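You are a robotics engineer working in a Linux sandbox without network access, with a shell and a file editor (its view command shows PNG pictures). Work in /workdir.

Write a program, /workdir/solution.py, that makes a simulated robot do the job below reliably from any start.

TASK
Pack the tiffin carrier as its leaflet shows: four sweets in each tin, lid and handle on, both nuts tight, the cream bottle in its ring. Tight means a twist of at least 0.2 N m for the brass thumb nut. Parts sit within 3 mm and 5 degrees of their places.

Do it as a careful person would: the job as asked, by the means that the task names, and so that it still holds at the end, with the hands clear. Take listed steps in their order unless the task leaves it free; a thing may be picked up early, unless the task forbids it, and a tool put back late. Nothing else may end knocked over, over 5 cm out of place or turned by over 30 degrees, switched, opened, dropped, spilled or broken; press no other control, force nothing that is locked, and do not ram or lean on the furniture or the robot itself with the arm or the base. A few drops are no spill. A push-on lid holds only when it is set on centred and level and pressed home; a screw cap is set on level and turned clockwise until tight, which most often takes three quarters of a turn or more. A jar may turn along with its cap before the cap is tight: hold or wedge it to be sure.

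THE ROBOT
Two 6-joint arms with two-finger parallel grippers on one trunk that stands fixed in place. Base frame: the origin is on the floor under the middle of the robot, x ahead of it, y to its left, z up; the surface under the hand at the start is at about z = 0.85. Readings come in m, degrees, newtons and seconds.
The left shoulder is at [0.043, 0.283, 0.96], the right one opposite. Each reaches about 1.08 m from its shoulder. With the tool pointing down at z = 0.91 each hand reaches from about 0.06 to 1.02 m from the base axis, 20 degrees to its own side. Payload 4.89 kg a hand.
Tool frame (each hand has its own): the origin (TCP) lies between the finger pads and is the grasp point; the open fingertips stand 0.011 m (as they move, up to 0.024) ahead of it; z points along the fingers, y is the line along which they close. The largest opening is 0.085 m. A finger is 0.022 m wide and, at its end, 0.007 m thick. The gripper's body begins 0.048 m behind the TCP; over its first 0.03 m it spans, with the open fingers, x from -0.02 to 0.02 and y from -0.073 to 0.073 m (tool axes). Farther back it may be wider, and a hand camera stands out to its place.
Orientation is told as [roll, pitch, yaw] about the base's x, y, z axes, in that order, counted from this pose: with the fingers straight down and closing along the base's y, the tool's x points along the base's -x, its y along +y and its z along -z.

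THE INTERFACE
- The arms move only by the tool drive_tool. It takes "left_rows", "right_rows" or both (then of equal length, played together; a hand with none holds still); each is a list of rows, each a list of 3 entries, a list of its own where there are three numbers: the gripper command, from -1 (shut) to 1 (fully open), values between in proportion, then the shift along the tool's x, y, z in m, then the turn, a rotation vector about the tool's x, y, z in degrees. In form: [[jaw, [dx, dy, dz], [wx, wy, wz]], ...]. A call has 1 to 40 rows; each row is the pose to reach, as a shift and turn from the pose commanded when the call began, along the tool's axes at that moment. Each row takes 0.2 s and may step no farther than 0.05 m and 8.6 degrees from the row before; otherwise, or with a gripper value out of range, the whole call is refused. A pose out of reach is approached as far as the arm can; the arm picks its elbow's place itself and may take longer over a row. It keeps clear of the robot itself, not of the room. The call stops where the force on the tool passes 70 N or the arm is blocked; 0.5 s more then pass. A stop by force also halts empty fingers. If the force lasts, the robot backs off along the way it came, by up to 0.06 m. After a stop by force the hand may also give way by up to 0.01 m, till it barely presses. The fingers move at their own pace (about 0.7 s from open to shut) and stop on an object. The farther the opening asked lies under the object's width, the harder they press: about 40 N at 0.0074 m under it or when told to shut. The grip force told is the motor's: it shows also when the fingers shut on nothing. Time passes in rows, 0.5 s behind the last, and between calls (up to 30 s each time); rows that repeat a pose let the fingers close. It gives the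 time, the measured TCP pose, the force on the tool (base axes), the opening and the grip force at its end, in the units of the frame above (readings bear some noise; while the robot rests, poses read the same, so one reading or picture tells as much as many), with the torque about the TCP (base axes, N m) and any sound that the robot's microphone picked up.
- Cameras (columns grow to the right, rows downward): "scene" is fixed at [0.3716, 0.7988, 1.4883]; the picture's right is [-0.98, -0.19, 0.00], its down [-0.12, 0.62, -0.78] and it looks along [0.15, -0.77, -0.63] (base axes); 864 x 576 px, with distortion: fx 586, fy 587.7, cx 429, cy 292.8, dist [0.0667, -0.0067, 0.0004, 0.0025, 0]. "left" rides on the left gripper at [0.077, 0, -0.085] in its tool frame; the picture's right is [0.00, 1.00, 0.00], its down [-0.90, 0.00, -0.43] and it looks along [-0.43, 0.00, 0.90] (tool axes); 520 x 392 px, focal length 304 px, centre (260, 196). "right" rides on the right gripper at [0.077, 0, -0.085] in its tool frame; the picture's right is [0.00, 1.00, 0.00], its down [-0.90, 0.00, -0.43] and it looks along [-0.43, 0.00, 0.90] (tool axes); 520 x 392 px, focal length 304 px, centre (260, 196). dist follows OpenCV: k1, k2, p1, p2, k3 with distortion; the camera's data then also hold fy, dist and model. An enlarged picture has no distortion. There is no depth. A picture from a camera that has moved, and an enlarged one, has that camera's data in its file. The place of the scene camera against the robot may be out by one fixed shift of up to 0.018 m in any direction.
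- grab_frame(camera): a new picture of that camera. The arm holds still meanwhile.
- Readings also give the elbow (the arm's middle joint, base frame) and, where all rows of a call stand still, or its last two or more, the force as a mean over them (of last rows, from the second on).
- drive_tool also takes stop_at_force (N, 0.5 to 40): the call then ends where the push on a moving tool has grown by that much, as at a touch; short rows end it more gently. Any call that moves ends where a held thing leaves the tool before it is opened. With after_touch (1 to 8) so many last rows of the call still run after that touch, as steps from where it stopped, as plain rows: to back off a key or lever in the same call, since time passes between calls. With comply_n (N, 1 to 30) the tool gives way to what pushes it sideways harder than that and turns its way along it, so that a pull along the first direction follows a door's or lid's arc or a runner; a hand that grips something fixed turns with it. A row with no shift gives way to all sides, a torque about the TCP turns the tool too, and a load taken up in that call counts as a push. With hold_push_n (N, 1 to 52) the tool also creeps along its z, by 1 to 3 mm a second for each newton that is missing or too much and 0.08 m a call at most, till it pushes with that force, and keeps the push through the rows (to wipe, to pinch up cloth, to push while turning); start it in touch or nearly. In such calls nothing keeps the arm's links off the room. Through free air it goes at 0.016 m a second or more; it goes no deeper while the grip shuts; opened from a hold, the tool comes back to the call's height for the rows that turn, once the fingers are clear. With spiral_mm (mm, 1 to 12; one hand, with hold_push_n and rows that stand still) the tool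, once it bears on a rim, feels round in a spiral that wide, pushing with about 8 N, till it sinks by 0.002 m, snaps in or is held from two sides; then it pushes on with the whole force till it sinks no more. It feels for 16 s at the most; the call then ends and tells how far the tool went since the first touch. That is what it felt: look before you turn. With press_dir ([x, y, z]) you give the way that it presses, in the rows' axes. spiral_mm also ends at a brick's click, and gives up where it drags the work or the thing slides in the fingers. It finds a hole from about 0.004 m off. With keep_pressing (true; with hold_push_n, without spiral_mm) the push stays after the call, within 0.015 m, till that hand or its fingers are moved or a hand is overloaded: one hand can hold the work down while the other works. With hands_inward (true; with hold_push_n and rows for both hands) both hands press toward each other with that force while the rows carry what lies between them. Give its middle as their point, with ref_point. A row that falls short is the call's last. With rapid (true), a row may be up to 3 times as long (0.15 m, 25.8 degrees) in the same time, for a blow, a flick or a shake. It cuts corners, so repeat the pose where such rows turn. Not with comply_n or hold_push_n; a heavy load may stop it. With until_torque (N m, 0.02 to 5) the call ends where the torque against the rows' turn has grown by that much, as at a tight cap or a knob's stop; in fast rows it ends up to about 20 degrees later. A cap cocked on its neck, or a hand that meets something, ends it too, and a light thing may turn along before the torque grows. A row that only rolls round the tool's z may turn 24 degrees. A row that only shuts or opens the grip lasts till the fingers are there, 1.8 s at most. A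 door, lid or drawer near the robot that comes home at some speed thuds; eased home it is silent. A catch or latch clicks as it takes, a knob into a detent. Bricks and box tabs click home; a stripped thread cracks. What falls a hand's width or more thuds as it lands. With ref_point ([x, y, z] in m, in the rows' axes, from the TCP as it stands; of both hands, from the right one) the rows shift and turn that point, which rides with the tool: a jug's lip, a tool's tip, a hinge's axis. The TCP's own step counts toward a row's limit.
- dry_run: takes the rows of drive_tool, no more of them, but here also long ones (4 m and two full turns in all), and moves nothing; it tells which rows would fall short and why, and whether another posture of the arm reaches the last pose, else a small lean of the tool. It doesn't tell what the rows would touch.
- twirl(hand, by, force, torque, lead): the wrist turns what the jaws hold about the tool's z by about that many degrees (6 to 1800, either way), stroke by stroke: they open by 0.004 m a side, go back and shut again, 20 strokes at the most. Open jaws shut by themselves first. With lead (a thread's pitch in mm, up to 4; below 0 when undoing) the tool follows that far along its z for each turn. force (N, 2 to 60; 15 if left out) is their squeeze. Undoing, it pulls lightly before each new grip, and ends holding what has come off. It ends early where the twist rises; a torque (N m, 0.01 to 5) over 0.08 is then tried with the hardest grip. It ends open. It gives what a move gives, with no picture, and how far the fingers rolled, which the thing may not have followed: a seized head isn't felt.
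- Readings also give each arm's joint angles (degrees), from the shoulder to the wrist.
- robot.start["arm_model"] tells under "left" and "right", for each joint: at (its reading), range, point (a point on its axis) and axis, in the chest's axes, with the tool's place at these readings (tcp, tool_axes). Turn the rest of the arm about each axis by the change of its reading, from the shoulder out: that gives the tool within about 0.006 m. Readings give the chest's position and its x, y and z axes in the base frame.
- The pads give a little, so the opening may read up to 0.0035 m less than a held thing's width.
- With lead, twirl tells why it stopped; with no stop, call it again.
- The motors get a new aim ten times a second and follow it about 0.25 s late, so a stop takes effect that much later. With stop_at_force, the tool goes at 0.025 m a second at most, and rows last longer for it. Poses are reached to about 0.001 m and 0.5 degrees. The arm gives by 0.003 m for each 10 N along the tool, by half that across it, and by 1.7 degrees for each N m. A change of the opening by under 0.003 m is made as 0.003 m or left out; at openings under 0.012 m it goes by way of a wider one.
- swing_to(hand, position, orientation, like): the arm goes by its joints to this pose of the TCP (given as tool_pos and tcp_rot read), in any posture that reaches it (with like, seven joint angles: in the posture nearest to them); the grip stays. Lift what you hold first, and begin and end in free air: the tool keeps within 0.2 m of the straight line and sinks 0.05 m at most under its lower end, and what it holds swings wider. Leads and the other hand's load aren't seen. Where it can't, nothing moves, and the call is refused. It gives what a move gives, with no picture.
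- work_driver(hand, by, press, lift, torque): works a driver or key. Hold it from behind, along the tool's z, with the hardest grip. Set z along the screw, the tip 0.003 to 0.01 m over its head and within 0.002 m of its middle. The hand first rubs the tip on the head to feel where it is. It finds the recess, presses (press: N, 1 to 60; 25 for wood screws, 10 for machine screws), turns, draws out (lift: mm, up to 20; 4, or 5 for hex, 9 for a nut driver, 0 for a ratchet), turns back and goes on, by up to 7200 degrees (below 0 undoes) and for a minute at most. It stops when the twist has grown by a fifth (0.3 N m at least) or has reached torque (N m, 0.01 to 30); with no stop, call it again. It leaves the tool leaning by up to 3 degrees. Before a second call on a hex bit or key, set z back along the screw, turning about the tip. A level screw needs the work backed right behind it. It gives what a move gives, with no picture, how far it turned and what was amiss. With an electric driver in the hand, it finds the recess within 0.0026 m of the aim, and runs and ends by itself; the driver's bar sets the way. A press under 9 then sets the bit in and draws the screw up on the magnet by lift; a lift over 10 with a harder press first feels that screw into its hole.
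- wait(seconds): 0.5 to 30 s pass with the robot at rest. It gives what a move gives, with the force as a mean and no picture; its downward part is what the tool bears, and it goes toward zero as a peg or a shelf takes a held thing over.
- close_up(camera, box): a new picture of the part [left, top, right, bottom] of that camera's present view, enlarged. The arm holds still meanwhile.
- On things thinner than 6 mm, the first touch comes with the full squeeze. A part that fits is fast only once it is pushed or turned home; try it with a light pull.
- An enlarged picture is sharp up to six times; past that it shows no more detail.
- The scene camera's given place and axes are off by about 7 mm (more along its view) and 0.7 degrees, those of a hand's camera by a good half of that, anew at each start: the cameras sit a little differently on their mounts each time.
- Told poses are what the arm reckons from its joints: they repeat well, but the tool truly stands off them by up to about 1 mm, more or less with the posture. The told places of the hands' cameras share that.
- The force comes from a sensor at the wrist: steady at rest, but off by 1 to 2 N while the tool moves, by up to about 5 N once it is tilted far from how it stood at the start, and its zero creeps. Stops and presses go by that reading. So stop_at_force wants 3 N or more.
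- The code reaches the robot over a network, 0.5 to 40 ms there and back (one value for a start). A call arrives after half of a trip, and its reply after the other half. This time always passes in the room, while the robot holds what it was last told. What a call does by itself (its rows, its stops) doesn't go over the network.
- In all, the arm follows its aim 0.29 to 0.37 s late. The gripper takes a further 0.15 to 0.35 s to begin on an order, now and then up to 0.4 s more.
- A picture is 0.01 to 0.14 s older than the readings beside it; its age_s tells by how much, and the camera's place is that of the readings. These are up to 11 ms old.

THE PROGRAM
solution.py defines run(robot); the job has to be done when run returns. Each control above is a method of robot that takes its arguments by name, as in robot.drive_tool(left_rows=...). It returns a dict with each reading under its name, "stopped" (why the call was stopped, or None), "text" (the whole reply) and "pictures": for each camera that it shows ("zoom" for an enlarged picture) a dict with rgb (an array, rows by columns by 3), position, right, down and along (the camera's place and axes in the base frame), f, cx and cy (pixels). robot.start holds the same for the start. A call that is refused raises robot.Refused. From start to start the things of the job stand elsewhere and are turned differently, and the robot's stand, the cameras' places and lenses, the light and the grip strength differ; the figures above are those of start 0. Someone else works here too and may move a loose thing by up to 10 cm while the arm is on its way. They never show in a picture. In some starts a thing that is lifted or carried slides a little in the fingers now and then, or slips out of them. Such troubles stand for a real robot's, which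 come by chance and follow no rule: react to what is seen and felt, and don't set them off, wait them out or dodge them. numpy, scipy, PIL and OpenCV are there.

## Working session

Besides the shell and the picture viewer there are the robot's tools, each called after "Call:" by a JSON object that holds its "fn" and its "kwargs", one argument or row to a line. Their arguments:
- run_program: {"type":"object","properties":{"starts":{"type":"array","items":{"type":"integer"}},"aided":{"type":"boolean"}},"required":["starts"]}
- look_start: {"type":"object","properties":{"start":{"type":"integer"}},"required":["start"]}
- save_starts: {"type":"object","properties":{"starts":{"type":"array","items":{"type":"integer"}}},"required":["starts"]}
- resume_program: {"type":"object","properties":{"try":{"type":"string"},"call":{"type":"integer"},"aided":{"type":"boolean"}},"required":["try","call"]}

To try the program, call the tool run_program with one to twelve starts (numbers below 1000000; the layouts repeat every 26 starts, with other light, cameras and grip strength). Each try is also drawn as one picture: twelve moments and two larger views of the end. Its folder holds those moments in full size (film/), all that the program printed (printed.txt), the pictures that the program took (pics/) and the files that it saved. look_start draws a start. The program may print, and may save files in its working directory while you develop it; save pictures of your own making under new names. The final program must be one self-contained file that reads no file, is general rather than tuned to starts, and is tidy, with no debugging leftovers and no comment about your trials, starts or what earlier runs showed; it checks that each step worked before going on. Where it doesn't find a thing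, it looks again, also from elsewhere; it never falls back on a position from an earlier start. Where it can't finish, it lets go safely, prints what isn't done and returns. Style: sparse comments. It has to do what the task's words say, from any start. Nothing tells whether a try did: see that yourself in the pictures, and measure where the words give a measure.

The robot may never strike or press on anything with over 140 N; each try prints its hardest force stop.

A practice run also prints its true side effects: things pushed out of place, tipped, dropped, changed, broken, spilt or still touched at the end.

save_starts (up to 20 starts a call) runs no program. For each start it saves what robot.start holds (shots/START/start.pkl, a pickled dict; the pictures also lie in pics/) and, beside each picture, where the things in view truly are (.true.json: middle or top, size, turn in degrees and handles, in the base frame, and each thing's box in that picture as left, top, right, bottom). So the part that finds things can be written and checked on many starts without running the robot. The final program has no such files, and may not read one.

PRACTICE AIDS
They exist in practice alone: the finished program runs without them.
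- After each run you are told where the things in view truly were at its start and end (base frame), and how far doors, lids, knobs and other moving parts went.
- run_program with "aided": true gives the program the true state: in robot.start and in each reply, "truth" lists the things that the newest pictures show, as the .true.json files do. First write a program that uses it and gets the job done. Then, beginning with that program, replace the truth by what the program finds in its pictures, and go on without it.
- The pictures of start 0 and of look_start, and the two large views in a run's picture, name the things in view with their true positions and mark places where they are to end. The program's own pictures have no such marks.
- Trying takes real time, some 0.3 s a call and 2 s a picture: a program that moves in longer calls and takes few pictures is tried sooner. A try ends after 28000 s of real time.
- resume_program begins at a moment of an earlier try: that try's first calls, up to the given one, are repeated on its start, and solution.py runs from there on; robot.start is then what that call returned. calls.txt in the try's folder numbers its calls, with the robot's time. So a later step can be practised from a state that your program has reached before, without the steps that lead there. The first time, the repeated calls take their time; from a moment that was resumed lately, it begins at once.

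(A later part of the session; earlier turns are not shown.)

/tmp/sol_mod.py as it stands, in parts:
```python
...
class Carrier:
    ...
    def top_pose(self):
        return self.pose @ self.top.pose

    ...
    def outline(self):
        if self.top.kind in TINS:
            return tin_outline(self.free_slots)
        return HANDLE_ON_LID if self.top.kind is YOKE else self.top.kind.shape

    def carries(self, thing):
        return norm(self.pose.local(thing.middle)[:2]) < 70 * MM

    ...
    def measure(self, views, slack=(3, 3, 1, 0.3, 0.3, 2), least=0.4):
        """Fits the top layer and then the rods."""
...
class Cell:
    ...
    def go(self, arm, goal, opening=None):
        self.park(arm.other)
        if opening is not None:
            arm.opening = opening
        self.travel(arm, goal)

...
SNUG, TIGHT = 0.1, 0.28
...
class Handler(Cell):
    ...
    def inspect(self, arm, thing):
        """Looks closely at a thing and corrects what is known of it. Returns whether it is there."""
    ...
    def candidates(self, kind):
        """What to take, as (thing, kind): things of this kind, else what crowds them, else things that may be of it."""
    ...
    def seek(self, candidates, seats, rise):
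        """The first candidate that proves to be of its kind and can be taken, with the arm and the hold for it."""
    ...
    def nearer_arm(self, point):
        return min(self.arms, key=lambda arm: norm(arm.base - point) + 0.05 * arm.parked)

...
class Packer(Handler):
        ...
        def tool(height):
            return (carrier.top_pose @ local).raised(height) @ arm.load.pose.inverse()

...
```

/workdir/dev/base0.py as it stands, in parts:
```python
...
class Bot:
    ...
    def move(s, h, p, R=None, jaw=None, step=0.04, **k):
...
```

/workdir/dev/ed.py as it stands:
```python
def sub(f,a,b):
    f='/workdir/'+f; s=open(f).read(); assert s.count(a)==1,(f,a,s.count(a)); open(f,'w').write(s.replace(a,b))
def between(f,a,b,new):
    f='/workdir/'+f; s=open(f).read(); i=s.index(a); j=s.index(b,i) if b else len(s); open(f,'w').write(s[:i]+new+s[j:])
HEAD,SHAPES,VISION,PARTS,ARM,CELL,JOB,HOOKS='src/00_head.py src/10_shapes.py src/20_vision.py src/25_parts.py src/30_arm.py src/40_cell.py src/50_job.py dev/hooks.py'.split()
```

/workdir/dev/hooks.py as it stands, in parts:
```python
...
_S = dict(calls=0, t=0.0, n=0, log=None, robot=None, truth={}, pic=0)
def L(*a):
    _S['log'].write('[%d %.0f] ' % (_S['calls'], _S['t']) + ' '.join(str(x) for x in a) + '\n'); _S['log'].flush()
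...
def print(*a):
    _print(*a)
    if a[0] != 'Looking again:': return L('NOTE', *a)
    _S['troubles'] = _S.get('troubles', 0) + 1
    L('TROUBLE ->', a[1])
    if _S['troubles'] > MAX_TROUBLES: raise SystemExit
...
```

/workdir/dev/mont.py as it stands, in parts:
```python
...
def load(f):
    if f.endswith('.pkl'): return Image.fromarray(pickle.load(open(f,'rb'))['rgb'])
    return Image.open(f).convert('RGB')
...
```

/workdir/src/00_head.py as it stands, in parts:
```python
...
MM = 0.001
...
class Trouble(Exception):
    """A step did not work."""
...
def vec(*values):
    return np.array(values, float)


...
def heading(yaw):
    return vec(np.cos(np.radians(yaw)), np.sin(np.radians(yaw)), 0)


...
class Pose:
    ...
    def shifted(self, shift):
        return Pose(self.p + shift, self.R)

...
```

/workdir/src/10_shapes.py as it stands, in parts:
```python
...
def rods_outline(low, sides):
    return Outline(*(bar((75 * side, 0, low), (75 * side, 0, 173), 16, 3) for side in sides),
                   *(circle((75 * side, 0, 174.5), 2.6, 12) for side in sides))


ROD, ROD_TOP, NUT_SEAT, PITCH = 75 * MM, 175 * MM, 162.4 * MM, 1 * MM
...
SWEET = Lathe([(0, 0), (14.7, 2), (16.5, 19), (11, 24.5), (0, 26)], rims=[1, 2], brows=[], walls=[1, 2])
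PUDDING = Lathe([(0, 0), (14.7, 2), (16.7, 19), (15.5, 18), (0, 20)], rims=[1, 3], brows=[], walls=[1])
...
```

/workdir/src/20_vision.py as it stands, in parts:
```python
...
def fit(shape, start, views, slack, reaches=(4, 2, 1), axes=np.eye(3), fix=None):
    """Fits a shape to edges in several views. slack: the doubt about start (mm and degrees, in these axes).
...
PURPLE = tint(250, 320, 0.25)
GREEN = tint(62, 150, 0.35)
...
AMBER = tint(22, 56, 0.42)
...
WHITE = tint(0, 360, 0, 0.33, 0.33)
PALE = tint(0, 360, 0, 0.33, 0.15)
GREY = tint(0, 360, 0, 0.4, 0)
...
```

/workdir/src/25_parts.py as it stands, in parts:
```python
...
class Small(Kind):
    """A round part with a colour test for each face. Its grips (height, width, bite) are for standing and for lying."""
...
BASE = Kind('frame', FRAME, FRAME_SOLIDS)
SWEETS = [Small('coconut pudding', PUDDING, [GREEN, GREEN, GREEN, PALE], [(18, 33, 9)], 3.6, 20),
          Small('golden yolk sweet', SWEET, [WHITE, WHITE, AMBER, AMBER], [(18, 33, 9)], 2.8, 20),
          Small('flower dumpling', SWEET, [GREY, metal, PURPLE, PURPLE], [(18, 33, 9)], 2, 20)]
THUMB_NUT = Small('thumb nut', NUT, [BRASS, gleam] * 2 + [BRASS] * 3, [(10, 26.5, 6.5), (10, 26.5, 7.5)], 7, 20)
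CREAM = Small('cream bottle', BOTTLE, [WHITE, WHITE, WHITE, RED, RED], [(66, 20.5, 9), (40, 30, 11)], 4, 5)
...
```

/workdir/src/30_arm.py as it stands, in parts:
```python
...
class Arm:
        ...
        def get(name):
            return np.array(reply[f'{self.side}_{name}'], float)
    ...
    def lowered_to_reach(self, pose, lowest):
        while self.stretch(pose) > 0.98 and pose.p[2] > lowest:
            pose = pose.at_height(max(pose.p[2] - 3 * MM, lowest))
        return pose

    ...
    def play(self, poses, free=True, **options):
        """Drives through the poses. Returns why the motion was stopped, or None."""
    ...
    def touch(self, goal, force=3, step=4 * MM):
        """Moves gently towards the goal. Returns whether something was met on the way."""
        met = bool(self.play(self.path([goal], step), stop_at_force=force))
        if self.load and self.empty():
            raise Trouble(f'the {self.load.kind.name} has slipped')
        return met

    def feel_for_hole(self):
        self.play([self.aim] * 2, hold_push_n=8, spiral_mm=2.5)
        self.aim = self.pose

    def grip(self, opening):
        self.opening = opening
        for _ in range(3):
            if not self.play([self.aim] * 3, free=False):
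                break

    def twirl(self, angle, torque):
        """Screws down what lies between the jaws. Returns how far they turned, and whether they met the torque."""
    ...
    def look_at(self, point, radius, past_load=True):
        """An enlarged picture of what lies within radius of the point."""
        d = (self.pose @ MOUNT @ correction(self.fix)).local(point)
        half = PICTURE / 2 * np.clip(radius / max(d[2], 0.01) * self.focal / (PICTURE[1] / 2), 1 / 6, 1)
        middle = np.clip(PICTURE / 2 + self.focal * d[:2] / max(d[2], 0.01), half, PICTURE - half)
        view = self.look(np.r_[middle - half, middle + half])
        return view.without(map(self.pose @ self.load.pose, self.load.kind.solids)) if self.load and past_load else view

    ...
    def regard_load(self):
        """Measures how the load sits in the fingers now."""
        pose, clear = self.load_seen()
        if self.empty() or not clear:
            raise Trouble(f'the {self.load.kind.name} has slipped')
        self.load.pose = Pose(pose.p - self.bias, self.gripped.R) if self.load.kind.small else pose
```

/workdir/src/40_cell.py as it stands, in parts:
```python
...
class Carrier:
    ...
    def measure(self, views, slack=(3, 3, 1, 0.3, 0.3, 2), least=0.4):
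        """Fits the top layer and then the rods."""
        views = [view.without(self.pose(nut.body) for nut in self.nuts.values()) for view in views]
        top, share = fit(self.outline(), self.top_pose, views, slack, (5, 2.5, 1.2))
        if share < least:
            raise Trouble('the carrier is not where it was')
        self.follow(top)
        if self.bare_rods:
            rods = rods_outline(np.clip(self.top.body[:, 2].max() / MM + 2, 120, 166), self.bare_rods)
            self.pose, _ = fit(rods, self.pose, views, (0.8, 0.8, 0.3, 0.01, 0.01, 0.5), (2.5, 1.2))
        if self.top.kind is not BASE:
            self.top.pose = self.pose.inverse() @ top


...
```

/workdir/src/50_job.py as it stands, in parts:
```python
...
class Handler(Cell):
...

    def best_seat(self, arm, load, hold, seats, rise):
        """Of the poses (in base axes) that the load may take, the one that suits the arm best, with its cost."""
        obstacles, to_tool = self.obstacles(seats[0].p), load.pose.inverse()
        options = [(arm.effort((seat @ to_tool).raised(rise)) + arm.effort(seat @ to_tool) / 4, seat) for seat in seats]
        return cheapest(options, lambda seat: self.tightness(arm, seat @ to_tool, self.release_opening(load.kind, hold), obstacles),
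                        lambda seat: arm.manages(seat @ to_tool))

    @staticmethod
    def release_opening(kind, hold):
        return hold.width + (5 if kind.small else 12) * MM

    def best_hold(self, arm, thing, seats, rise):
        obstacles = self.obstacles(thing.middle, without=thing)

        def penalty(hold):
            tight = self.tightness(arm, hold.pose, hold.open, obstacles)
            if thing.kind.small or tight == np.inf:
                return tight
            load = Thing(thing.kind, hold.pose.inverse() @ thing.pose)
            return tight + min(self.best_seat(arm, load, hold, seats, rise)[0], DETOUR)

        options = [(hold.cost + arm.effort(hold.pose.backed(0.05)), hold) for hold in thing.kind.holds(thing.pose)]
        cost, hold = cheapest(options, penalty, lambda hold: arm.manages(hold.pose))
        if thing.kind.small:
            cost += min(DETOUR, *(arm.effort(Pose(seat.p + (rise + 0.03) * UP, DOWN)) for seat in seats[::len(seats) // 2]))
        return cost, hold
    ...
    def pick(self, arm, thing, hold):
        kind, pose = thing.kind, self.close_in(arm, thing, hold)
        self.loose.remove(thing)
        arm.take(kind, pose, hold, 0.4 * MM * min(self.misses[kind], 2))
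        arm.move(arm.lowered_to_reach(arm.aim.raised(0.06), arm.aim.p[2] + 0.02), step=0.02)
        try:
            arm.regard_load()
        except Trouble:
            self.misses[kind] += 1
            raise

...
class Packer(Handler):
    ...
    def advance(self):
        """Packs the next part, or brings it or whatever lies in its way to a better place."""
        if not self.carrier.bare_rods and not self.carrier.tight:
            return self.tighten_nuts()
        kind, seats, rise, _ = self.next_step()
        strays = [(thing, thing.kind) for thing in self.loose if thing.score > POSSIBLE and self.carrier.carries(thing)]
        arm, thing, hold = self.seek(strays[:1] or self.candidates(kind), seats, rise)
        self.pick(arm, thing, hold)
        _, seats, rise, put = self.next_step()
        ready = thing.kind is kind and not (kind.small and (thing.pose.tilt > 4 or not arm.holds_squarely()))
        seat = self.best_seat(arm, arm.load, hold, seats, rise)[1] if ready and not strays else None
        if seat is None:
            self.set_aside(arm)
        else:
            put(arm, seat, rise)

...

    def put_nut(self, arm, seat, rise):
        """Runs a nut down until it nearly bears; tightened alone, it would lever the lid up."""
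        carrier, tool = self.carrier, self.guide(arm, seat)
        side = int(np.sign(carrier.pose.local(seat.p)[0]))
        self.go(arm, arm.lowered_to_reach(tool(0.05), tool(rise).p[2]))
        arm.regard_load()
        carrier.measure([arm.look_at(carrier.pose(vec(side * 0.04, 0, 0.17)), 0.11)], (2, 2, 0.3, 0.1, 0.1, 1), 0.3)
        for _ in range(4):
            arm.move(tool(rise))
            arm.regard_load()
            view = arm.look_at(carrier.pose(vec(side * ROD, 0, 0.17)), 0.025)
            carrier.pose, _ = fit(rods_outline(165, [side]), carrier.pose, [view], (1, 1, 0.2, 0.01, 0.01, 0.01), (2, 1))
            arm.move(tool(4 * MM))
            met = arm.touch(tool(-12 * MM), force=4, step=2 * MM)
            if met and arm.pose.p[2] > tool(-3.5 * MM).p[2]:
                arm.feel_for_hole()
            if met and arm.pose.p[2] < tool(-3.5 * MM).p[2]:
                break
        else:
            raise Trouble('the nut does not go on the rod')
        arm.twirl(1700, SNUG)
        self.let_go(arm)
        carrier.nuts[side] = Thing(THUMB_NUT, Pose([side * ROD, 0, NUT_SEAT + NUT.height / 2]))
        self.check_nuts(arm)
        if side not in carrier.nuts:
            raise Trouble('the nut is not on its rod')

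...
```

```bash
cd /workdir; ls runs; for d in runs/029/* runs/03*/*; do echo "$d $(ls $d/pics 2>/dev/null | wc -l)"; done; cat dev/hooks.py; cat dev/build.py; cat dev/runpics.py dev/state.py; nproc; df -h /workdir | tail -1
```

```text
003_start0
004_start0
005_start0
005_start22
005_start23
005_start8
006_start0
007_start0
008_start0
008_start3
009_start26
009_start27
009_start28
009_start29
009_start30
009_start31
009_start32
009_start33
009_start34
010_start0
011_start26
011_start27
012_start26
013_start27
013_start28
013_start29
013_start30
013_start35
013_start36
013_start37
013_start42
013_start45
013_start46
014_start26
015_start26
016_start26
017_start26
018_start26
018_start28
019_start26
020_start26
021_start26
022_start26
023_start28
023_start29
023_start33
023_start48
024_start26
024_start33
024_start41
024_start48
025_start52
025_start53
025_start57
025_start59
026_start56
026_start58
026_start60
026_start64
027_start65
027_start66
027_start69
027_start70
027_start73
027_start75
028_start76
028_start77
028_start78
028_start79
028_start80
028_start81
028_start87
028_start88
029_start102
029_start103
029_start104
029_start105
029_start106
029_start107
029_start113
029_start114
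030_start102
030_start103
030_start104
030_start105
030_start106
030_start107
030_start113
030_start114
030_start57
030_start59
030_start66
030_start69
031_start102
031_start104
031_start114
031_start66
032_start102
032_start103
032_start107
032_start113
runs/029/* 0
runs/030_start103/calls.txt 0
runs/030_start103/film.png 0
runs/030_start103/g.png 0
runs/030_start103/log.txt 0
runs/030_start103/ov_0020_0001_calibrate.jpg 0
runs/030_start103/ov_0020_0002_calibrate.jpg 0
runs/030_start103/ov_0037_0003_calibrate.jpg 0
runs/030_start103/ov_0037_0004_calibrate.jpg 0
runs/030_start103/ov_0131_0005_close_in.jpg 0
runs/030_start103/ov_0152_0006_close_in.jpg 0
runs/030_start103/ov_0164_0007_close_in.jpg 0
runs/030_start103/ov_0177_0008_close_in.jpg 0
runs/030_start103/ov_0189_0009_close_in.jpg 0
runs/030_start103/ov_0200_0010_close_in.jpg 0
runs/030_start103/ov_0210_0011_close_in.jpg 0
runs/030_start103/ov_0220_0012_close_in.jpg 0
runs/030_start103/ov_0267_0013_close_in.jpg 0
runs/030_start103/ov_0279_0014_close_in.jpg 0
runs/030_start103/ov_0324_0015_close_in.jpg 0
runs/030_start103/ov_0335_0016_close_in.jpg 0
runs/030_start103/printed.txt 0
runs/030_start103/solution.py 0
runs/030_start107/calls.txt 0
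runs/030_start107/film.png 0
runs/030_start107/g.png 0
runs/030_start107/log.txt 0
runs/030_start107/ov_0020_0001_calibrate.jpg 0
runs/030_start107/ov_0020_0002_calibrate.jpg 0
runs/030_start107/ov_0038_0003_calibrate.jpg 0
runs/030_start107/ov_0038_0004_calibrate.jpg 0
runs/030_start107/ov_0134_0005_close_in.jpg 0
runs/030_start107/ov_0146_0006_close_in.jpg 0
runs/030_start107/ov_0156_0007_close_in.jpg 0
runs/030_start107/ov_0193_0008_close_in.jpg 0
runs/030_start107/ov_0205_0009_close_in.jpg 0
runs/030_start107/ov_0216_0010_close_in.jpg 0
runs/030_start107/ov_0228_0011_close_in.jpg 0
runs/030_start107/ov_0240_0012_close_in.jpg 0
runs/030_start107/ov_0252_0013_close_in.jpg 0
runs/030_start107/ov_0264_0014_close_in.jpg 0
runs/030_start107/ov_0276_0015_close_in.jpg 0
runs/030_start107/printed.txt 0
runs/030_start107/solution.py 0
runs/031_start102/calls.txt 0
runs/031_start102/film.png 0
runs/031_start102/g.png 0
runs/031_start102/log.txt 0
runs/031_start102/ov_0020_0001_calibrate.jpg 0
runs/031_start102/ov_0020_0002_calibrate.jpg 0
runs/031_start102/ov_0038_0003_calibrate.jpg 0
runs/031_start102/ov_0038_0004_calibrate.jpg 0
runs/031_start102/ov_0131_0005_close_in.jpg 0
runs/031_start102/ov_0196_0006_close_in.jpg 0
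runs/031_start102/ov_0225_0007_close_in.jpg 0
runs/031_start102/ov_0254_0008_close_in.jpg 0
runs/031_start102/ov_0306_0009_close_in.jpg 0
runs/031_start102/ov_0369_0010_close_in.jpg 0
runs/031_start102/ov_0427_0011_close_in.jpg 0
runs/031_start102/ov_0491_0012_close_in.jpg 0
runs/031_start102/printed.txt 0
runs/031_start102/solution.py 0
runs/031_start104/calls.txt 0
runs/031_start104/film.png 0
runs/031_start104/g.png 0
runs/031_start104/log.txt 0
runs/031_start104/ov_0020_0001_calibrate.jpg 0
runs/031_start104/ov_0020_0002_calibrate.jpg 0
runs/031_start104/ov_0038_0003_calibrate.jpg 0
runs/031_start104/ov_0038_0004_calibrate.jpg 0
runs/031_start104/ov_0132_0005_close_in.jpg 0
runs/031_start104/ov_0143_0006_close_in.jpg 0
runs/031_start104/ov_0208_0007_close_in.jpg 0
runs/031_start104/ov_0220_0008_close_in.jpg 0
runs/031_start104/ov_0223_0009_close_in.jpg 0
runs/031_start104/ov_0235_0010_close_in.jpg 0
runs/031_start104/ov_0300_0011_close_in.jpg 0
runs/031_start104/ov_0336_0012_close_in.jpg 0
runs/031_start104/printed.txt 0
runs/031_start104/solution.py 0
runs/031_start114/calls.txt 0
runs/031_start114/film.png 0
runs/031_start114/g.png 0
runs/031_start114/log.txt 0
runs/031_start114/ov_0020_0001_calibrate.jpg 0
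runs/031_start114/ov_0020_0002_calibrate.jpg 0
runs/031_start114/ov_0040_0003_calibrate.jpg 0
runs/031_start114/ov_0040_0004_calibrate.jpg 0
runs/031_start114/ov_0132_0005_close_in.jpg 0
runs/031_start114/ov_0144_0006_close_in.jpg 0
runs/031_start114/ov_0161_0007_close_in.jpg 0
runs/031_start114/ov_0178_0008_close_in.jpg 0
runs/031_start114/ov_0213_0009_close_in.jpg 0
runs/031_start114/ov_0242_0010_close_in.jpg 0
runs/031_start114/ov_0269_0011_close_in.jpg 0
runs/031_start114/printed.txt 0
runs/031_start114/solution.py 0
runs/031_start66/calls.txt 0
runs/031_start66/film.png 0
runs/031_start66/g.png 0
runs/031_start66/log.txt 0
runs/031_start66/ov_0020_0001_calibrate.jpg 0
runs/031_start66/ov_0020_0002_calibrate.jpg 0
runs/031_start66/ov_0037_0003_calibrate.jpg 0
runs/031_start66/ov_0037_0004_calibrate.jpg 0
runs/031_start66/ov_0130_0005_close_in.jpg 0
runs/031_start66/ov_0188_0006_close_in.jpg 0
runs/031_start66/ov_0252_0007_close_in.jpg 0
runs/031_start66/ov_0298_0008_close_in.jpg 0
runs/031_start66/ov_0326_0009_close_in.jpg 0
runs/031_start66/ov_0391_0010_close_in.jpg 0
runs/031_start66/ov_0403_0011_close_in.jpg 0
runs/031_start66/ov_0462_0012_close_in.jpg 0
runs/031_start66/printed.txt 0
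runs/031_start66/solution.py 0
runs/032_start102/calls.txt 0
runs/032_start102/film.png 0
runs/032_start102/log.txt 0
runs/032_start102/ov_0020_0001_calibrate.jpg 0
runs/032_start102/ov_0020_0002_calibrate.jpg 0
runs/032_start102/ov_0038_0003_calibrate.jpg 0
runs/032_start102/ov_0038_0004_calibrate.jpg 0
runs/032_start102/ov_0131_0005_close_in.jpg 0
runs/032_start102/ov_0138_0006_load_seen.jpg 0
runs/032_start102/ov_0144_0007_close_in.jpg 0
runs/032_start102/ov_0147_0008_close_in.jpg 0
runs/032_start102/ov_0154_0009_load_seen.jpg 0
runs/032_start102/ov_0161_0010_load_seen.jpg 0
runs/032_start102/ov_0165_0011_close_in.jpg 0
runs/032_start102/ov_0172_0012_load_seen.jpg 0
runs/032_start102/ov_0179_0013_load_seen.jpg 0
runs/032_start102/ov_0186_0014_load_seen.jpg 0
runs/032_start102/ov_0193_0015_load_seen.jpg 0
runs/032_start102/ov_0200_0016_load_seen.jpg 0
runs/032_start102/ov_0207_0017_load_seen.jpg 0
runs/032_start102/ov_0214_0018_load_seen.jpg 0
runs/032_start102/ov_0221_0019_load_seen.jpg 0
runs/032_start102/ov_0226_0020_close_in.jpg 0
runs/032_start102/ov_0233_0021_load_seen.jpg 0
runs/032_start102/ov_0240_0022_load_seen.jpg 0
runs/032_start102/ov_0247_0023_load_seen.jpg 0
runs/032_start102/ov_0254_0024_load_seen.jpg 0
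runs/032_start102/ov_0261_0025_load_seen.jpg 0
runs/032_start102/ov_0267_0026_close_in.jpg 0
runs/032_start102/ov_0273_0027_load_seen.jpg 0
runs/032_start102/ov_0277_0028_close_in.jpg 0
runs/032_start102/ov_0284_0029_load_seen.jpg 0
runs/032_start102/ov_0288_0030_close_in.jpg 0
runs/032_start102/ov_0295_0031_load_seen.jpg 0
runs/032_start102/ov_0302_0032_load_seen.jpg 0
runs/032_start102/ov_0309_0033_load_seen.jpg 0
runs/032_start102/ov_0316_0034_load_seen.jpg 0
runs/032_start102/ov_0321_0035_close_in.jpg 0
runs/032_start102/ov_0328_0036_load_seen.jpg 0
runs/032_start102/printed.txt 0
runs/032_start102/solution.py 0
runs/032_start103/calls.txt 0
runs/032_start103/film.png 0
runs/032_start103/log.txt 0
runs/032_start103/ov_0020_0001_calibrate.jpg 0
runs/032_start103/ov_0020_0002_calibrate.jpg 0
runs/032_start103/ov_0037_0003_calibrate.jpg 0
runs/032_start103/ov_0037_0004_calibrate.jpg 0
runs/032_start103/ov_0131_0005_close_in.jpg 0
runs/032_start103/ov_0138_0006_load_seen.jpg 0
runs/032_start103/ov_0145_0007_load_seen.jpg 0
runs/032_start103/ov_0152_0008_load_seen.jpg 0
runs/032_start103/ov_0158_0009_close_in.jpg 0
runs/032_start103/ov_0165_0010_load_seen.jpg 0
runs/032_start103/ov_0172_0011_load_seen.jpg 0
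runs/032_start103/ov_0179_0012_load_seen.jpg 0
runs/032_start103/ov_0186_0013_load_seen.jpg 0
runs/032_start103/ov_0193_0014_load_seen.jpg 0
runs/032_start103/ov_0200_0015_load_seen.jpg 0
runs/032_start103/ov_0207_0016_load_seen.jpg 0
runs/032_start103/ov_0214_0017_load_seen.jpg 0
runs/032_start103/ov_0219_0018_close_in.jpg 0
runs/032_start103/ov_0226_0019_load_seen.jpg 0
runs/032_start103/ov_0233_0020_load_seen.jpg 0
runs/032_start103/ov_0240_0021_load_seen.jpg 0
runs/032_start103/ov_0247_0022_load_seen.jpg 0
runs/032_start103/ov_0254_0023_load_seen.jpg 0
runs/032_start103/ov_0261_0024_load_seen.jpg 0
runs/032_start103/ov_0266_0025_close_in.jpg 0
runs/032_start103/ov_0272_0026_load_seen.jpg 0
runs/032_start103/ov_0279_0027_load_seen.jpg 0
runs/032_start103/ov_0286_0028_load_seen.jpg 0
runs/032_start103/ov_0290_0029_close_in.jpg 0
runs/032_start103/ov_0297_0030_load_seen.jpg 0
runs/032_start103/ov_0304_0031_load_seen.jpg 0
runs/032_start103/ov_0311_0032_load_seen.jpg 0
runs/032_start103/ov_0318_0033_load_seen.jpg 0
runs/032_start103/ov_0325_0034_load_seen.jpg 0
runs/032_start103/ov_0332_0035_load_seen.jpg 0
runs/032_start103/ov_0339_0036_load_seen.jpg 0
runs/032_start103/ov_0346_0037_load_seen.jpg 0
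runs/032_start103/ov_0351_0038_close_in.jpg 0
runs/032_start103/ov_0354_0039_close_in.jpg 0
runs/032_start103/ov_0361_0040_load_seen.jpg 0
runs/032_start103/ov_0368_0041_load_seen.jpg 0
runs/032_start103/ov_0375_0042_load_seen.jpg 0
runs/032_start103/ov_0382_0043_load_seen.jpg 0
runs/032_start103/ov_0389_0044_load_seen.jpg 0
runs/032_start103/ov_0396_0045_load_seen.jpg 0
runs/032_start103/ov_0403_0046_load_seen.jpg 0
runs/032_start103/ov_0407_0047_close_in.jpg 0
runs/032_start103/ov_0413_0048_load_seen.jpg 0
runs/032_start103/ov_0420_0049_load_seen.jpg 0
runs/032_start103/ov_0427_0050_load_seen.jpg 0
runs/032_start103/ov_0434_0051_load_seen.jpg 0
runs/032_start103/ov_0441_0052_load_seen.jpg 0
runs/032_start103/ov_0448_0053_load_seen.jpg 0
runs/032_start103/ov_0455_0054_load_seen.jpg 0
runs/032_start103/ov_0462_0055_load_seen.jpg 0
runs/032_start103/ov_0466_0056_close_in.jpg 0
runs/032_start103/ov_0472_0057_load_seen.jpg 0
runs/032_start103/ov_0479_0058_load_seen.jpg 0
runs/032_start103/printed.txt 0
runs/032_start103/solution.py 0
runs/032_start107/calls.txt 0
runs/032_start107/film.png 0
runs/032_start107/log.txt 0
runs/032_start107/ov_0020_0001_calibrate.jpg 0
runs/032_start107/ov_0020_0002_calibrate.jpg 0
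runs/032_start107/ov_0038_0003_calibrate.jpg 0
runs/032_start107/ov_0038_0004_calibrate.jpg 0
runs/032_start107/ov_0134_0005_close_in.jpg 0
runs/032_start107/ov_0141_0006_load_seen.jpg 0
runs/032_start107/ov_0147_0007_close_in.jpg 0
runs/032_start107/ov_0153_0008_load_seen.jpg 0
runs/032_start107/ov_0160_0009_load_seen.jpg 0
runs/032_start107/ov_0167_0010_load_seen.jpg 0
runs/032_start107/ov_0174_0011_load_seen.jpg 0
runs/032_start107/ov_0181_0012_load_seen.jpg 0
runs/032_start107/ov_0188_0013_load_seen.jpg 0
runs/032_start107/ov_0195_0014_load_seen.jpg 0
runs/032_start107/ov_0199_0015_close_in.jpg 0
runs/032_start107/ov_0206_0016_load_seen.jpg 0
runs/032_start107/ov_0213_0017_load_seen.jpg 0
runs/032_start107/ov_0219_0018_close_in.jpg 0
runs/032_start107/ov_0225_0019_load_seen.jpg 0
runs/032_start107/ov_0232_0020_load_seen.jpg 0
runs/032_start107/ov_0239_0021_load_seen.jpg 0
runs/032_start107/ov_0246_0022_load_seen.jpg 0
runs/032_start107/ov_0251_0023_close_in.jpg 0
runs/032_start107/ov_0257_0024_load_seen.jpg 0
runs/032_start107/ov_0264_0025_load_seen.jpg 0
runs/032_start107/ov_0271_0026_load_seen.jpg 0
runs/032_start107/ov_0278_0027_load_seen.jpg 0
runs/032_start107/ov_0285_0028_load_seen.jpg 0
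runs/032_start107/ov_0289_0029_close_in.jpg 0
runs/032_start107/ov_0295_0030_load_seen.jpg 0
runs/032_start107/ov_0302_0031_load_seen.jpg 0
runs/032_start107/ov_0308_0032_close_in.jpg 0
runs/032_start107/ov_0315_0033_load_seen.jpg 0
runs/032_start107/ov_0322_0034_load_seen.jpg 0
runs/032_start107/printed.txt 0
runs/032_start107/solution.py 0
runs/032_start113/calls.txt 0
runs/032_start113/film.png 0
runs/032_start113/log.txt 0
runs/032_start113/ov_0022_0001_calibrate.jpg 0
runs/032_start113/ov_0022_0002_calibrate.jpg 0
runs/032_start113/ov_0039_0003_calibrate.jpg 0
runs/032_start113/ov_0039_0004_calibrate.jpg 0
runs/032_start113/ov_0057_0005_calibrate.jpg 0
runs/032_start113/ov_0057_0006_calibrate.jpg 0
runs/032_start113/ov_0153_0007_close_in.jpg 0
runs/032_start113/ov_0159_0008_load_seen.jpg 0
runs/032_start113/ov_0166_0009_load_seen.jpg 0
runs/032_start113/ov_0172_0010_close_in.jpg 0
runs/032_start113/ov_0178_0011_load_seen.jpg 0
runs/032_start113/ov_0184_0012_close_in.jpg 0
runs/032_start113/ov_0191_0013_load_seen.jpg 0
runs/032_start113/ov_0198_0014_load_seen.jpg 0
runs/032_start113/ov_0205_0015_load_seen.jpg 0
runs/032_start113/ov_0209_0016_close_in.jpg 0
runs/032_start113/ov_0215_0017_load_seen.jpg 0
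runs/032_start113/ov_0222_0018_load_seen.jpg 0
runs/032_start113/ov_0229_0019_load_seen.jpg 0
runs/032_start113/ov_0236_0020_load_seen.jpg 0
runs/032_start113/ov_0241_0021_close_in.jpg 0
runs/032_start113/ov_0247_0022_load_seen.jpg 0
runs/032_start113/ov_0254_0023_load_seen.jpg 0
runs/032_start113/ov_0261_0024_load_seen.jpg 0
runs/032_start113/ov_0268_0025_load_seen.jpg 0
runs/032_start113/ov_0275_0026_load_seen.jpg 0
runs/032_start113/ov_0282_0027_load_seen.jpg 0
runs/032_start113/ov_0289_0028_load_seen.jpg 0
runs/032_start113/ov_0296_0029_load_seen.jpg 0
runs/032_start113/ov_0302_0030_close_in.jpg 0
runs/032_start113/ov_0309_0031_load_seen.jpg 0
runs/032_start113/ov_0316_0032_load_seen.jpg 0
runs/032_start113/ov_0323_0033_load_seen.jpg 0
runs/032_start113/ov_0330_0034_load_seen.jpg 0
runs/032_start113/ov_0337_0035_load_seen.jpg 0
runs/032_start113/ov_0344_0036_load_seen.jpg 0
runs/032_start113/ov_0350_0037_close_in.jpg 0
runs/032_start113/ov_0356_0038_load_seen.jpg 0
runs/032_start113/ov_0363_0039_load_seen.jpg 0
runs/032_start113/ov_0370_0040_load_seen.jpg 0
runs/032_start113/ov_0377_0041_load_seen.jpg 0
runs/032_start113/ov_0384_0042_load_seen.jpg 0
runs/032_start113/ov_0388_0043_close_in.jpg 0
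runs/032_start113/ov_0395_0044_load_seen.jpg 0
runs/032_start113/printed.txt 0
runs/032_start113/solution.py 0


# ---- development hooks
import pickle as _pk, base64 as _b64, zlib as _zl, io as _io, time as _time, traceback as _tb
_S = dict(calls=0, t=0.0, n=0, log=None, robot=None, truth={}, pic=0)
def L(*a):
    _S['log'].write('[%d %.0f] ' % (_S['calls'], _S['t']) + ' '.join(str(x) for x in a) + '\n'); _S['log'].flush()
def _f(p): return '(%s t%.1f y%.1f)' % (' '.join('%.1f' % v for v in p.p * 1e3), p.tilt, p.yaw)
_KINDS = {k.name: k for k in SMALL + TINS + [COVER, YOKE, BASE]}
class _P(_pk.Pickler):
    def persistent_id(self, o):
        if o is _S['robot']: return 'robot'
        if isinstance(o, Kind): return o.name
        if isinstance(o, type) and o.__name__ in ('Packer', 'Arm', 'Carrier', 'Thing', 'Pose', 'Board', 'Hold'): return '#' + o.__name__
class _U(_pk.Unpickler):
    def persistent_load(self, i): return _S['robot'] if i == 'robot' else globals()[i[1:]] if i[0] == '#' else _KINDS[i]
def _plain(o):
    if isinstance(o, Kind): return ('K', o.name)
    if o is _S['robot']: return ('R',)
    if type(o).__name__ in ('Packer', 'Arm', 'Carrier', 'Thing', 'Pose', 'Board', 'Hold'): return ('O', type(o).__name__, _plain({k: v for k, v in o.__dict__.items() if k != 'other'}))
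    if isinstance(o, collections.Counter): return ('C',)
    if isinstance(o, type): return ('V', None)
    if isinstance(o, dict): return ('D', [(k, _plain(v)) for k, v in o.items()])
    if isinstance(o, list): return ('L', [_plain(v) for v in o])
    if isinstance(o, np.ndarray): return ('A', o.tolist())
    return ('V', o.item() if isinstance(o, np.generic) else o)
def _rich(o):
    t = o[0]
    if t == 'K': return _KINDS[o[1]]
    if t == 'R': return _S['robot']
    if t == 'C': return collections.Counter()
    if t == 'O':
        x = object.__new__(globals()[o[1]]); x.__dict__.update(_rich(o[2])); return x
    if t == 'D': return {k: _rich(v) for k, v in o[1]}
    if t == 'L': return [_rich(v) for v in o[1]]
    if t == 'A': return np.array(o[1])
    return o[1]
def _overlay(view, items, text):
    s = 260 / view.rgb.shape[0]
    im = cv2.resize(view.rgb, None, fx=s, fy=s, interpolation=cv2.INTER_AREA)
    c = cv2.resize(view.clear, im.shape[1::-1], interpolation=cv2.INTER_NEAREST)
    im[cv2.morphologyEx(c, cv2.MORPH_GRADIENT, np.ones((2, 2))) > 0] = (0, 255, 255)
    for shape, pose in items:
        P, T, N, cue, shown = shape.edges(pose.local(view.camera.p))
        for u in view.project(pose(P[shown])):
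            if abs(u).max() < 3000: cv2.circle(im, tuple(np.round(((u + .5) * s - .5) * 16).astype(int)), 12, (255, 0, 0), -1, cv2.LINE_AA, 4)
    cv2.putText(im, text, (2, 12), 0, 0.42, (255, 255, 255), 3); cv2.putText(im, text, (2, 12), 0, 0.42, (200, 0, 0), 1)
    return im
def _save(views, items, tag):
    ims = [_overlay(v, items, '%d %s' % (_S['calls'], tag)) for v in views[:3]]
    _S['pic'] += 1
    cv2.imwrite('ov_%04d_%04d_%s.jpg' % (_S['calls'], _S['pic'], tag.split()[0]), np.hstack(ims)[..., ::-1], [1, 88])
def _truth(name, p):
    c = [t for t in _S['truth'].get('last', []) if name.split()[0] in t['name']]
    if not c: return ''
    t = min(c, key=lambda t: norm(np.array(t['centre']) - p))
    return 'err %s tilt %s' % (((p - t['centre']) * 1e3).round(1), t['tilt'])
import sys as _sys
_fit, _bg = fit, best_guess
def fit(shape, start, views, *a, **k):
    pose, share = _fit(shape, start, views, *a, **k)
    names = [_sys._getframe(i).f_code.co_name for i in (1, 2, 3)]
    if 'fit_large' in names and a[1:] != ((1.5, 0.8),): return pose, share
    who = [n for n in names if n not in ('fit_large', '<listcomp>')][0]
    if who not in ('best_guess', '__init__'):
        L(' fit', who, _f(pose), 'moved', ((pose.p - start.p) * 1e3).round(1), '%.1f' % start.gap(pose)[1], 'share %.2f' % share)
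        if who != 'find': _save(views, [(shape, pose)], '%s %.2f' % (who.strip('<>'), share))
    return pose, share
def best_guess(kind, guesses, views, *a, **k):
    th = _bg(kind, guesses, views, *a, **k)
    who = _sys._getframe(1).f_code.co_name
    if who != 'identify' and (who != 'check_sweets' or th.score > 0.12):
        L(' guess', who, kind.name, _f(th.pose), 'moved', ((th.pose.p - guesses[0][0].p) * 1e3).round(1), 'score %.2f' % th.score, _truth(kind.name, th.pose.p))
        _save([v.patch(th.pose.p, kind.radius + 0.014) for v in views], [(kind.shape, th.pose)], '%s %.2f' % (who, th.score))
    return th
_id = identify
def identify(spot, views, *a, **k):
    th = _id(spot, views, *a, **k)
    who = _sys._getframe(1).f_code.co_name
    if who != 'find_small' or th.score > 0.15: L(' identify', who, th.kind.name, _f(th.pose), 'score %.2f' % th.score, _truth(th.kind.name, th.pose.p) if who != 'find_small' else '')
    if who != 'find_small': _save([v.patch(th.pose.p, th.kind.radius + 0.014) for v in views], [(th.kind.shape, th.pose)], '%s %.2f' % (who, th.score))
    return th
def _trace(cls, name, show=None):
    f = getattr(cls, name)
    def g(self, *a, **k):
        t0 = _time.process_time()
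        try: r = f(self, *a, **k)
        except Trouble as e:
            L('trouble in', name, e); raise
        if show: L(name, show(self, r, *a, **k), 'cpu %.1f' % (_time.process_time() - t0))
        return r
    setattr(cls, name, g)
_trace(Arm, 'touch', lambda s, r, goal, **k: '%s %s left %s F %s T %s' % (s.side, r, ((s.pose.p - goal.p) * 1e3).round(1), s.force.round(1), s.torque.round(2)))
_trace(Arm, 'grip', lambda s, r, o: '%s asked %.1f width %.1f squeeze %.1f' % (s.side, o * 1e3, s.width * 1e3, s.squeeze))
_trace(Arm, 'regard_load', lambda s, r: '%s %s w %.1f sq %.1f' % (s.load.kind.name, _f(s.load.pose), s.width * 1e3, s.squeeze))
_trace(Handler, 'seek', lambda s, r, *a: '%s %s %s hold %s yaw %.0f lean %s' % (r[0].side, r[1].kind.name, _f(r[1].pose), (r[2].pose.p * 1e3).round(0), *[np.round(v) for v in yaw_and_lean(r[2].pose.R)]))
_trace(Handler, 'set_aside', lambda s, r, arm: _f(s.loose[-1].pose))
_trace(Cell, 'survey', lambda s, r: ' | '.join('%s %s' % (k.name[:3], ' '.join('%.0f' % (t.score * 100) + ('/%.0f' % t.pose.tilt) * int(t.pose.tilt > 3) for t in sorted(s.loose, key=lambda t: -t.score) if t.kind is k and t.score > 0.2)) for k in _KINDS.values() if any(t.kind is k for t in s.loose)))
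_trace(Cell, 'calibrate', lambda s, r, arm, tin: '%s %s %s' % (r, (arm.fix[:3] * 1e3).round(1), np.degrees(arm.fix[3:]).round(2)))
_adv = Packer.advance
def _advance(self):
    open('state_%04d.txt' % _S['calls'], 'w').write(_b64.b64encode(_zl.compress(_pk.dumps(_plain(self)))).decode())
    L('=== STEP', self.next_step()[0].name)
    _S['n'] += 1
    if STOP_AT and STOP_AT(self) or _S['n'] > MAX_STEPS: raise SystemExit
    return _adv(self)
Packer.advance = _advance
_print = print
def print(*a):
    _print(*a)
    if a[0] != 'Looking again:': return L('NOTE', *a)
    _S['troubles'] = _S.get('troubles', 0) + 1
    L('TROUBLE ->', a[1])
    if _S['troubles'] > MAX_TROUBLES: raise SystemExit
_run = run
def run(robot):
    _S['robot'] = robot; _S['log'] = open('log.txt', 'w'); _S['calls'] = CALL0
    def note(r):
        if 'time' in r: _S['t'] = r['time']
        if r.get('truth') is not None and r.get('pictures'): _S['truth']['last'] = r['truth'] if isinstance(r['truth'], list) else r['truth']['things']
        return r
    for nm in ('grab_frame', 'close_up', 'drive_tool', 'wait', 'twirl', 'swing_to', 'dry_run', 'work_driver'):
        def wrapf(f, nm=nm):
            def g(**k):
                _S['calls'] += 1
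                r = note(f(**k))
                if nm == 'dry_run' and 'fall short' in r['text']: L('dry', r['text'][:130])
                if nm == 'twirl': L('twirl', k['by'], k['torque'], 'rolled', r.get('fingers rolled'), 'strokes', r.get('strokes'), r['stopped'], [(x, r[x]) for x in r if 'sound' in x])
                elif r.get('stopped') and 'stop_at_force' not in k or VERBOSE(k): L(nm, 'stopped:', r.get('stopped'), '|', ' ; '.join(x for x in r['text'].split('\n') if not any(w in x for w in ('joint', 'elbow', 'chest', 'time:', ('left_' if 'right_rows' in k or k.get('hand') == 'right' else 'right_')))) if nm == 'twirl' or VERBOSE(k) else '')
                return r
            return g
        setattr(robot, nm, wrapf(getattr(robot, nm)))
    if STATE:
        state = _rich(_pk.loads(_zl.decompress(_b64.b64decode(STATE))))
        def init(self, robot): self.misses = collections.Counter(); self.__dict__.update(state.__dict__); self.refused = robot.Refused; self.arms[0].other, self.arms[1].other = self.arms[::-1]
        Packer.__init__ = init; Packer.prepare = lambda self: None
        sv = Packer.survey
        def once(self): Packer.survey = sv
        Packer.survey = once
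    try: (EXPERIMENT or _run)(robot)
    except SystemExit: L('exit')
    except Exception:
        L(_tb.format_exc()); print(_tb.format_exc()[-600:])
    L('END')
MAX_STEPS = 45; MAX_TROUBLES = 0; STOP_AT = None; STATE = None; CALL0 = 0; EXPERIMENT = None
def VERBOSE(k): return any(key in k for key in ('until_torque', 'hold_push_n', 'comply_n'))
"""build.py [final] | [resume RUN CALL] [extra file or code ...]"""
import sys, glob, os
a = sys.argv[1:]
s = ''.join(open(f).read() for f in sorted(glob.glob('/workdir/src/*.py')))
if a[:1] != ['final']:
    s += open('/workdir/dev/hooks.py').read()
    if a[:1] == ['resume']:
        s += 'STATE = %r\nCALL0 = %d\n' % (open('/workdir/runs/%s/state_%04d.txt' % (a[1], int(a[2]))).read(), int(a[2])); a = a[3:]
    for x in a: s += (open(x).read() if os.path.exists(x) else x) + '\n'
compile(s, 'solution.py', 'exec')
open('/workdir/solution.py', 'w').write(s); print(len(s.splitlines()), 'lines')
from lib import *
import re
def runinfo(run):
    d = f'/workdir/runs/{run}'
    calls = [int(l.split()[0]) for l in open(d + '/calls.txt') if 'grab_frame' in l or 'close_up' in l]
    fs = sorted(glob.glob(d + '/pics/*.png'), key=lambda f: int(os.path.basename(f).split('_')[0]))[3:]
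    fix = []
    for l in open(d + '/log.txt', errors='replace'):
        m = re.search(r'calibrate True \[(.*?)\] \[(.*?)\]', l)
        if m: fix.append(np.r_[np.array(m[1].split(), float) * MM, np.radians(np.array(m[2].split(), float))])
    return dict(zip(calls, fs)), fix
def views_before(run, call, side, n=3, opening=.085):
    pics, fix = runinfo(run)
    cs = [c for c in pics if c <= call][-n:]
    return [View(loadpic(pics[c]), fix[side == 'r'], opening) for c in cs]
"""load(run, call): the Packer as it was at that step"""
from lib import *
import base64, zlib
KINDS = {k.name: k for k in SMALL + TINS + [COVER, YOKE, BASE]}
class Fake:
    Refused = KeyError
    def dry_run(s, **k): return {'text': ''}
def load(run, call):
    def rich(o):
        t = o[0]
        if t == 'K': return KINDS[o[1]]
        if t == 'R': return Fake()
        if t == 'C': return collections.Counter()
        if t == 'O':
            x = object.__new__(getattr(S, o[1])); x.__dict__.update(rich(o[2])); return x
        if t == 'D': return {k: rich(v) for k, v in o[1]}
        if t == 'L': return [rich(v) for v in o[1]]
        if t == 'A': return np.array(o[1])
        return o[1]
    p = rich(pickle.loads(zlib.decompress(base64.b64decode(open(f'/workdir/runs/{run}/state_{call:04d}.txt').read()))))
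    p.arms[0].other, p.arms[1].other = p.arms[::-1]
    return p
def show(p):
    for t in p.loose: print(t.kind.name, (t.pose.p * 1e3).round(), 'tilt %.0f score %.2f' % (t.pose.tilt, t.score), 'CARRIED' * int(p.carrier.carries(t)))
    print(p.carrier.pose.p, p.carrier.pose.yaw, p.carrier.free_slots)
if __name__ == '__main__': show(load(sys.argv[1], int(sys.argv[2])))
2
/dev/vda        252G  2.2G   79G   3% /
```

```bash
cd /workdir/dev; cp -r ../src /tmp/src_before_033; cat ed.py; python3 - <<'EOF'
from ed import *
between(PARTS, "SWEETS = [Small('coconut", "THUMB_NUT = Small(", """SWEETS = [Small(name, shape, paints, [(18, 33, 9)], 2.15, 20)
          for name, shape, paints in (('coconut pudding', PUDDING, [GREEN, GREEN, GREEN, PALE]),
                                      ('golden yolk sweet', SWEET, [WHITE, WHITE, AMBER, AMBER]),
                                      ('flower dumpling', SWEET, [GREY, metal, PURPLE, PURPLE]))]
""")
sub(ARM, "if not self.play([self.aim] * 3, free=False):", "if not self.play([self.aim] * 5, free=False):")
EOF
grep -n -A5 "^SWEETS" ../src/25_parts.py
```

```text
def sub(f,a,b):
    f='/workdir/'+f; s=open(f).read(); assert s.count(a)==1,(f,a,s.count(a)); open(f,'w').write(s.replace(a,b))
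def between(f,a,b,new):
    f='/workdir/'+f; s=open(f).read(); i=s.index(a); j=s.index(b,i) if b else len(s); open(f,'w').write(s[:i]+new+s[j:])
HEAD,SHAPES,VISION,PARTS,ARM,CELL,JOB,HOOKS='src/00_head.py src/10_shapes.py src/20_vision.py src/25_parts.py src/30_arm.py src/40_cell.py src/50_job.py dev/hooks.py'.split()
92:SWEETS = [Small(name, shape, paints, [(18, 33, 9)], 2.15, 20)
93-          for name, shape, paints in (('coconut pudding', PUDDING, [GREEN, GREEN, GREEN, PALE]),
94-                                      ('golden yolk sweet', SWEET, [WHITE, WHITE, AMBER, AMBER]),
95-                                      ('flower dumpling', SWEET, [GREY, metal, PURPLE, PURPLE]))]
96-THUMB_NUT = Small('thumb nut', NUT, [BRASS, gleam] * 2 + [BRASS] * 3, [(10, 26.5, 6.5), (10, 26.5, 7.5)], 7, 20)
97-CREAM = Small('cream bottle', BOTTLE, [WHITE, WHITE, WHITE, RED, RED], [(66, 20.5, 9), (40, 30, 11)], 4, 5)
```

```bash
cd /workdir/dev; python3 - <<'EOF'
from ed import *
sub(JOB, "0.4 * MM * min(self.misses[kind], 2)", "0.3 * MM * min(self.misses[kind], 2)")
sub(JOB, """self.carrier.carries(thing)]
        arm, thing, hold = self.seek(strays[:1] or self.candidates(kind), seats, rise)
""", """self.carrier.carries(thing)]
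        if strays and not self.inspect(self.nearer_arm(strays[0].middle), strays[0]):
            return self.loose.remove(strays[0])
        arm, thing, hold = self.seek([(stray, stray.kind) for stray in strays[:1]] or self.candidates(kind), seats, rise)
""")
sub(JOB, "strays = [(thing, thing.kind) for thing in self.loose if", "strays = [thing for thing in self.loose if")
between(JOB, "        self.go(arm, arm.lowered_to_reach(tool(0.05), tool(rise).p[2]))", "        arm.twirl(1700, SNUG)", """        self.go(arm, arm.lowered_to_reach(tool(0.05), tool(rise).p[2]))
        for _ in range(4):
            arm.regard_load()
            carrier.measure([arm.look_at(carrier.pose(vec(side * 0.04, 0, 0.17)), 0.11)], (2, 2, 0.3, 0.1, 0.1, 1), 0.3)
            arm.move(arm.lowered_to_reach(tool(rise + 10 * MM), tool(rise).p[2]))
            arm.regard_load()
            view = arm.look_at(carrier.pose(vec(side * ROD, 0, 0.17)), 0.025)
            carrier.pose, share = fit(rods_outline(165, [side]), carrier.pose, [view], (1, 1, 0.2, 0.01, 0.01, 0.01), (3, 1.5, 1))
            if share > 0.3 and self.enters(arm, tool):
                break
            arm.move(arm.lowered_to_reach(tool(0.05), tool(rise).p[2]))
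        else:
            raise Trouble('the nut does not go on the rod')
""")
sub(JOB, """    def put_nut(self, arm, seat, rise):
""", """    @staticmethod
    def enters(arm, tool):
        \"\"\"Lowers a nut onto its rod, feeling for the hole if need be. Returns whether it came to rest on the thread.\"\"\"
        arm.move(tool(4 * MM))
        met, entered = arm.touch(tool(-13 * MM), force=8, step=1.5 * MM), tool(-5.5 * MM).p[2]
        if met and arm.pose.p[2] > entered:
            arm.feel_for_hole()
        return met and arm.pose.p[2] < entered

    def put_nut(self, arm, seat, rise):
""")
sub(CELL, """        if share < least:
            raise Trouble('the carrier is not where it was')
""", """        if share < 0.7:
            starts = [top] + [self.top_pose.shifted(7 * MM * heading(yaw)) for yaw in range(0, 360, 60)]
            fits = [fit(self.outline(), start, views, (4, 4, *slack[2:5], 4), (5, 5, 2.5, 1.2)) for start in starts]
            top, share = max([(top, share)] + [entry for entry in fits if entry[1] > share + 0.12], key=lambda entry: entry[1])
        if share < least:
            raise Trouble('the carrier is not where it was')
""")
sub(CELL, '"""Fits the top layer and then the rods."""', '"""Fits the top layer, from all round if the carrier seems to have shifted, and then the rods."""')
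EOF
cd ..; grep -h "fit measure" runs/029*/log.txt | awk '{print $NF}' | sort -n | awk '{a[int($1*10)]++} END{for(k in a) print k/10, a[k]}' | sort -n; grep -h -B3 -A3 "touch.*" runs/029_start102/log.txt | grep -A6 "fit put_nut" | head -40; cat dev/exp_verify.py dev/exp_skip.py
```

```text
0 102
0.3 1
0.4 2
0.5 2
0.6 16
0.7 111
0.8 158
0.9 544
1 69
[706 820]  fit put_nut (614.5 -69.5 858.0 t0.0 y89.7) moved [ 0.2 -0.3  0. ] 0.0 share 1.00
[707 821] NOTE offset [0.3 1.5 0. ]
[709 824] touch right True left [ 0.  -1.1 11.3] F [ 0.2 -0.3 -0.9] T [-0.14  0.15 -0.03] cpu 0.0
[710 841] drive_tool stopped: None | right_tool_pos: [0.6144, 0.0027, 1.0504] ; right_tcp_rot: [0.0, -0.5, 45.3] ; right_force: [4.9, 4.0, 7.7] ; right_mean force: [0.93, 1.02, 7.26] ; right_ft_torque: [-0.05, 0.02, -0.05] ; right_grip_width: 0.027 ; right_finger_force: 21.0 ; the right tool went since the first touch: [-0.0005, -0.003, -0.0026]
[710 841] feel_for_hole NOTE z 1050.4 cpu 0.1
[711 907] twirl 1700 0.1 rolled 1070.0 strokes 7 None []
[712 959] twirl 630.0 0.1 rolled 630.0 strokes 5 None []
--
[747 1000]  fit put_nut (616.7 -71.6 858.0 t0.0 y91.6) moved [-0.   0.1  0. ] 0.0 share 1.00
[749 1003] touch right True left [ 0.3 -0.3  5. ] F [1.  0.9 0.8] T [-0.12  0.15 -0.01] cpu 0.0
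[750 1071] twirl 1700 0.1 rolled 1040.0 strokes 7 None []
[751 1123] twirl 660.0 0.1 rolled 660.0 strokes 5 None []
[752 1124] grip right asked 45.0 width 45.2 squeeze 0.1 cpu 0.0
--
[759 1133]  guess check_nuts thumb nut (618.5 -147.3 1031.6 t0.3 y91.4) moved [ 0.  -0.3  1.2] score 0.54 

_touch = Arm.touch
def _t(self, goal, force=3, step=4 * MM):
    if force == 4 and not _S.get('spoiled'):
        _S['spoiled'] = 1; d = 1.5 * MM * heading(_S['calls'] * 77.0); L('NOTE offset', (d * 1e3).round(1))
        self.move(self.aim.shifted(d)); goal = goal.shifted(d)
    return _touch(self, goal, force=force, step=step)
Arm.touch = _t
_trace(Arm, 'feel_for_hole', lambda s, r: 'NOTE z %.1f' % (s.pose.p[2] * 1e3))
_ret = Packer.retire
def _verify(self):
    if not self.missing():
        for side in (1, -1):
            arm = max(self.arms, key=lambda arm: arm.sign * side * self.carrier.pose.R[1, 0])
            with self.steadied(arm.other, -side):
                self.close_in_on_nut(arm, side, 0); arm.grip(0.018); arm.play([arm.aim] * 3)
                a0, t0, out = arm.aim, arm.torque[2], []
                for k in range(1, 16):
                    arm.play([a0.spun(1.5 * k)] * 3, free=False); out.append(arm.torque[2] - t0)
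                    if abs(out[-1]) > 0.32: break
                L('NOTE torque', side, np.round(out, 2).tolist(), 'sq', arm.squeeze)
                arm.grip(0.039); arm.move(arm.aim.backed(0.04), step=0.015)
            self.check_nuts(arm)
    _ret(self)
Packer.retire = _verify
Carrier.free_slots = property(lambda s: [])
_ol = Carrier.outline
Carrier.outline = lambda s: TIN if s.top.kind in TINS else _ol(s)
MAX_TROUBLES = 3; MAX_STEPS = 14
```

```bash
cd /workdir/dev; python3 - <<'EOF'
from ed import *
sub(JOB, "carrier.pose, share = fit(rods_outline(165, [side])", "carrier.pose, _ = fit(rods_outline(165, [side])")
sub(JOB, "if share > 0.3 and self.enters(arm, tool):", "if self.enters(arm, tool):")
EOF
sed -i 's/if force == 4 and/if force == 8 and/' exp_verify.py
cat > exp_tight.py <<'EOF'
_cn = Packer.check_nuts
def _cn2(self, arm):
    _cn(self, arm)
    L('NOTE nuts', [(t['name'][:22], np.round(np.array(t['centre']) * 1e3, 1).tolist(), {k: v for k, v in t.items() if k not in ('name', 'centre', 'box', 'size', 'handles', 'top')}) for t in _S['truth'].get('last', []) if 'nut' in t['name'] and 'coco' not in t['name'] or 'frame' in t['name']])
Packer.check_nuts = _cn2
EOF
cd ..; python3 -c "
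import json,glob
f=sorted(glob.glob('shots/*/pics/*scene*.true.json')+glob.glob('shots/*/*.true.json'))[0]; d=json.load(open(f)); d=d if isinstance(d,list) else d['things']; print([t for t in d if 'thumb' in t['name']][:1])"; python3 dev/build.py dev/exp_skip.py dev/exp_verify.py dev/exp_tight.py 'MAX_TROUBLES=5'
```

```text
[]
2031 lines
```

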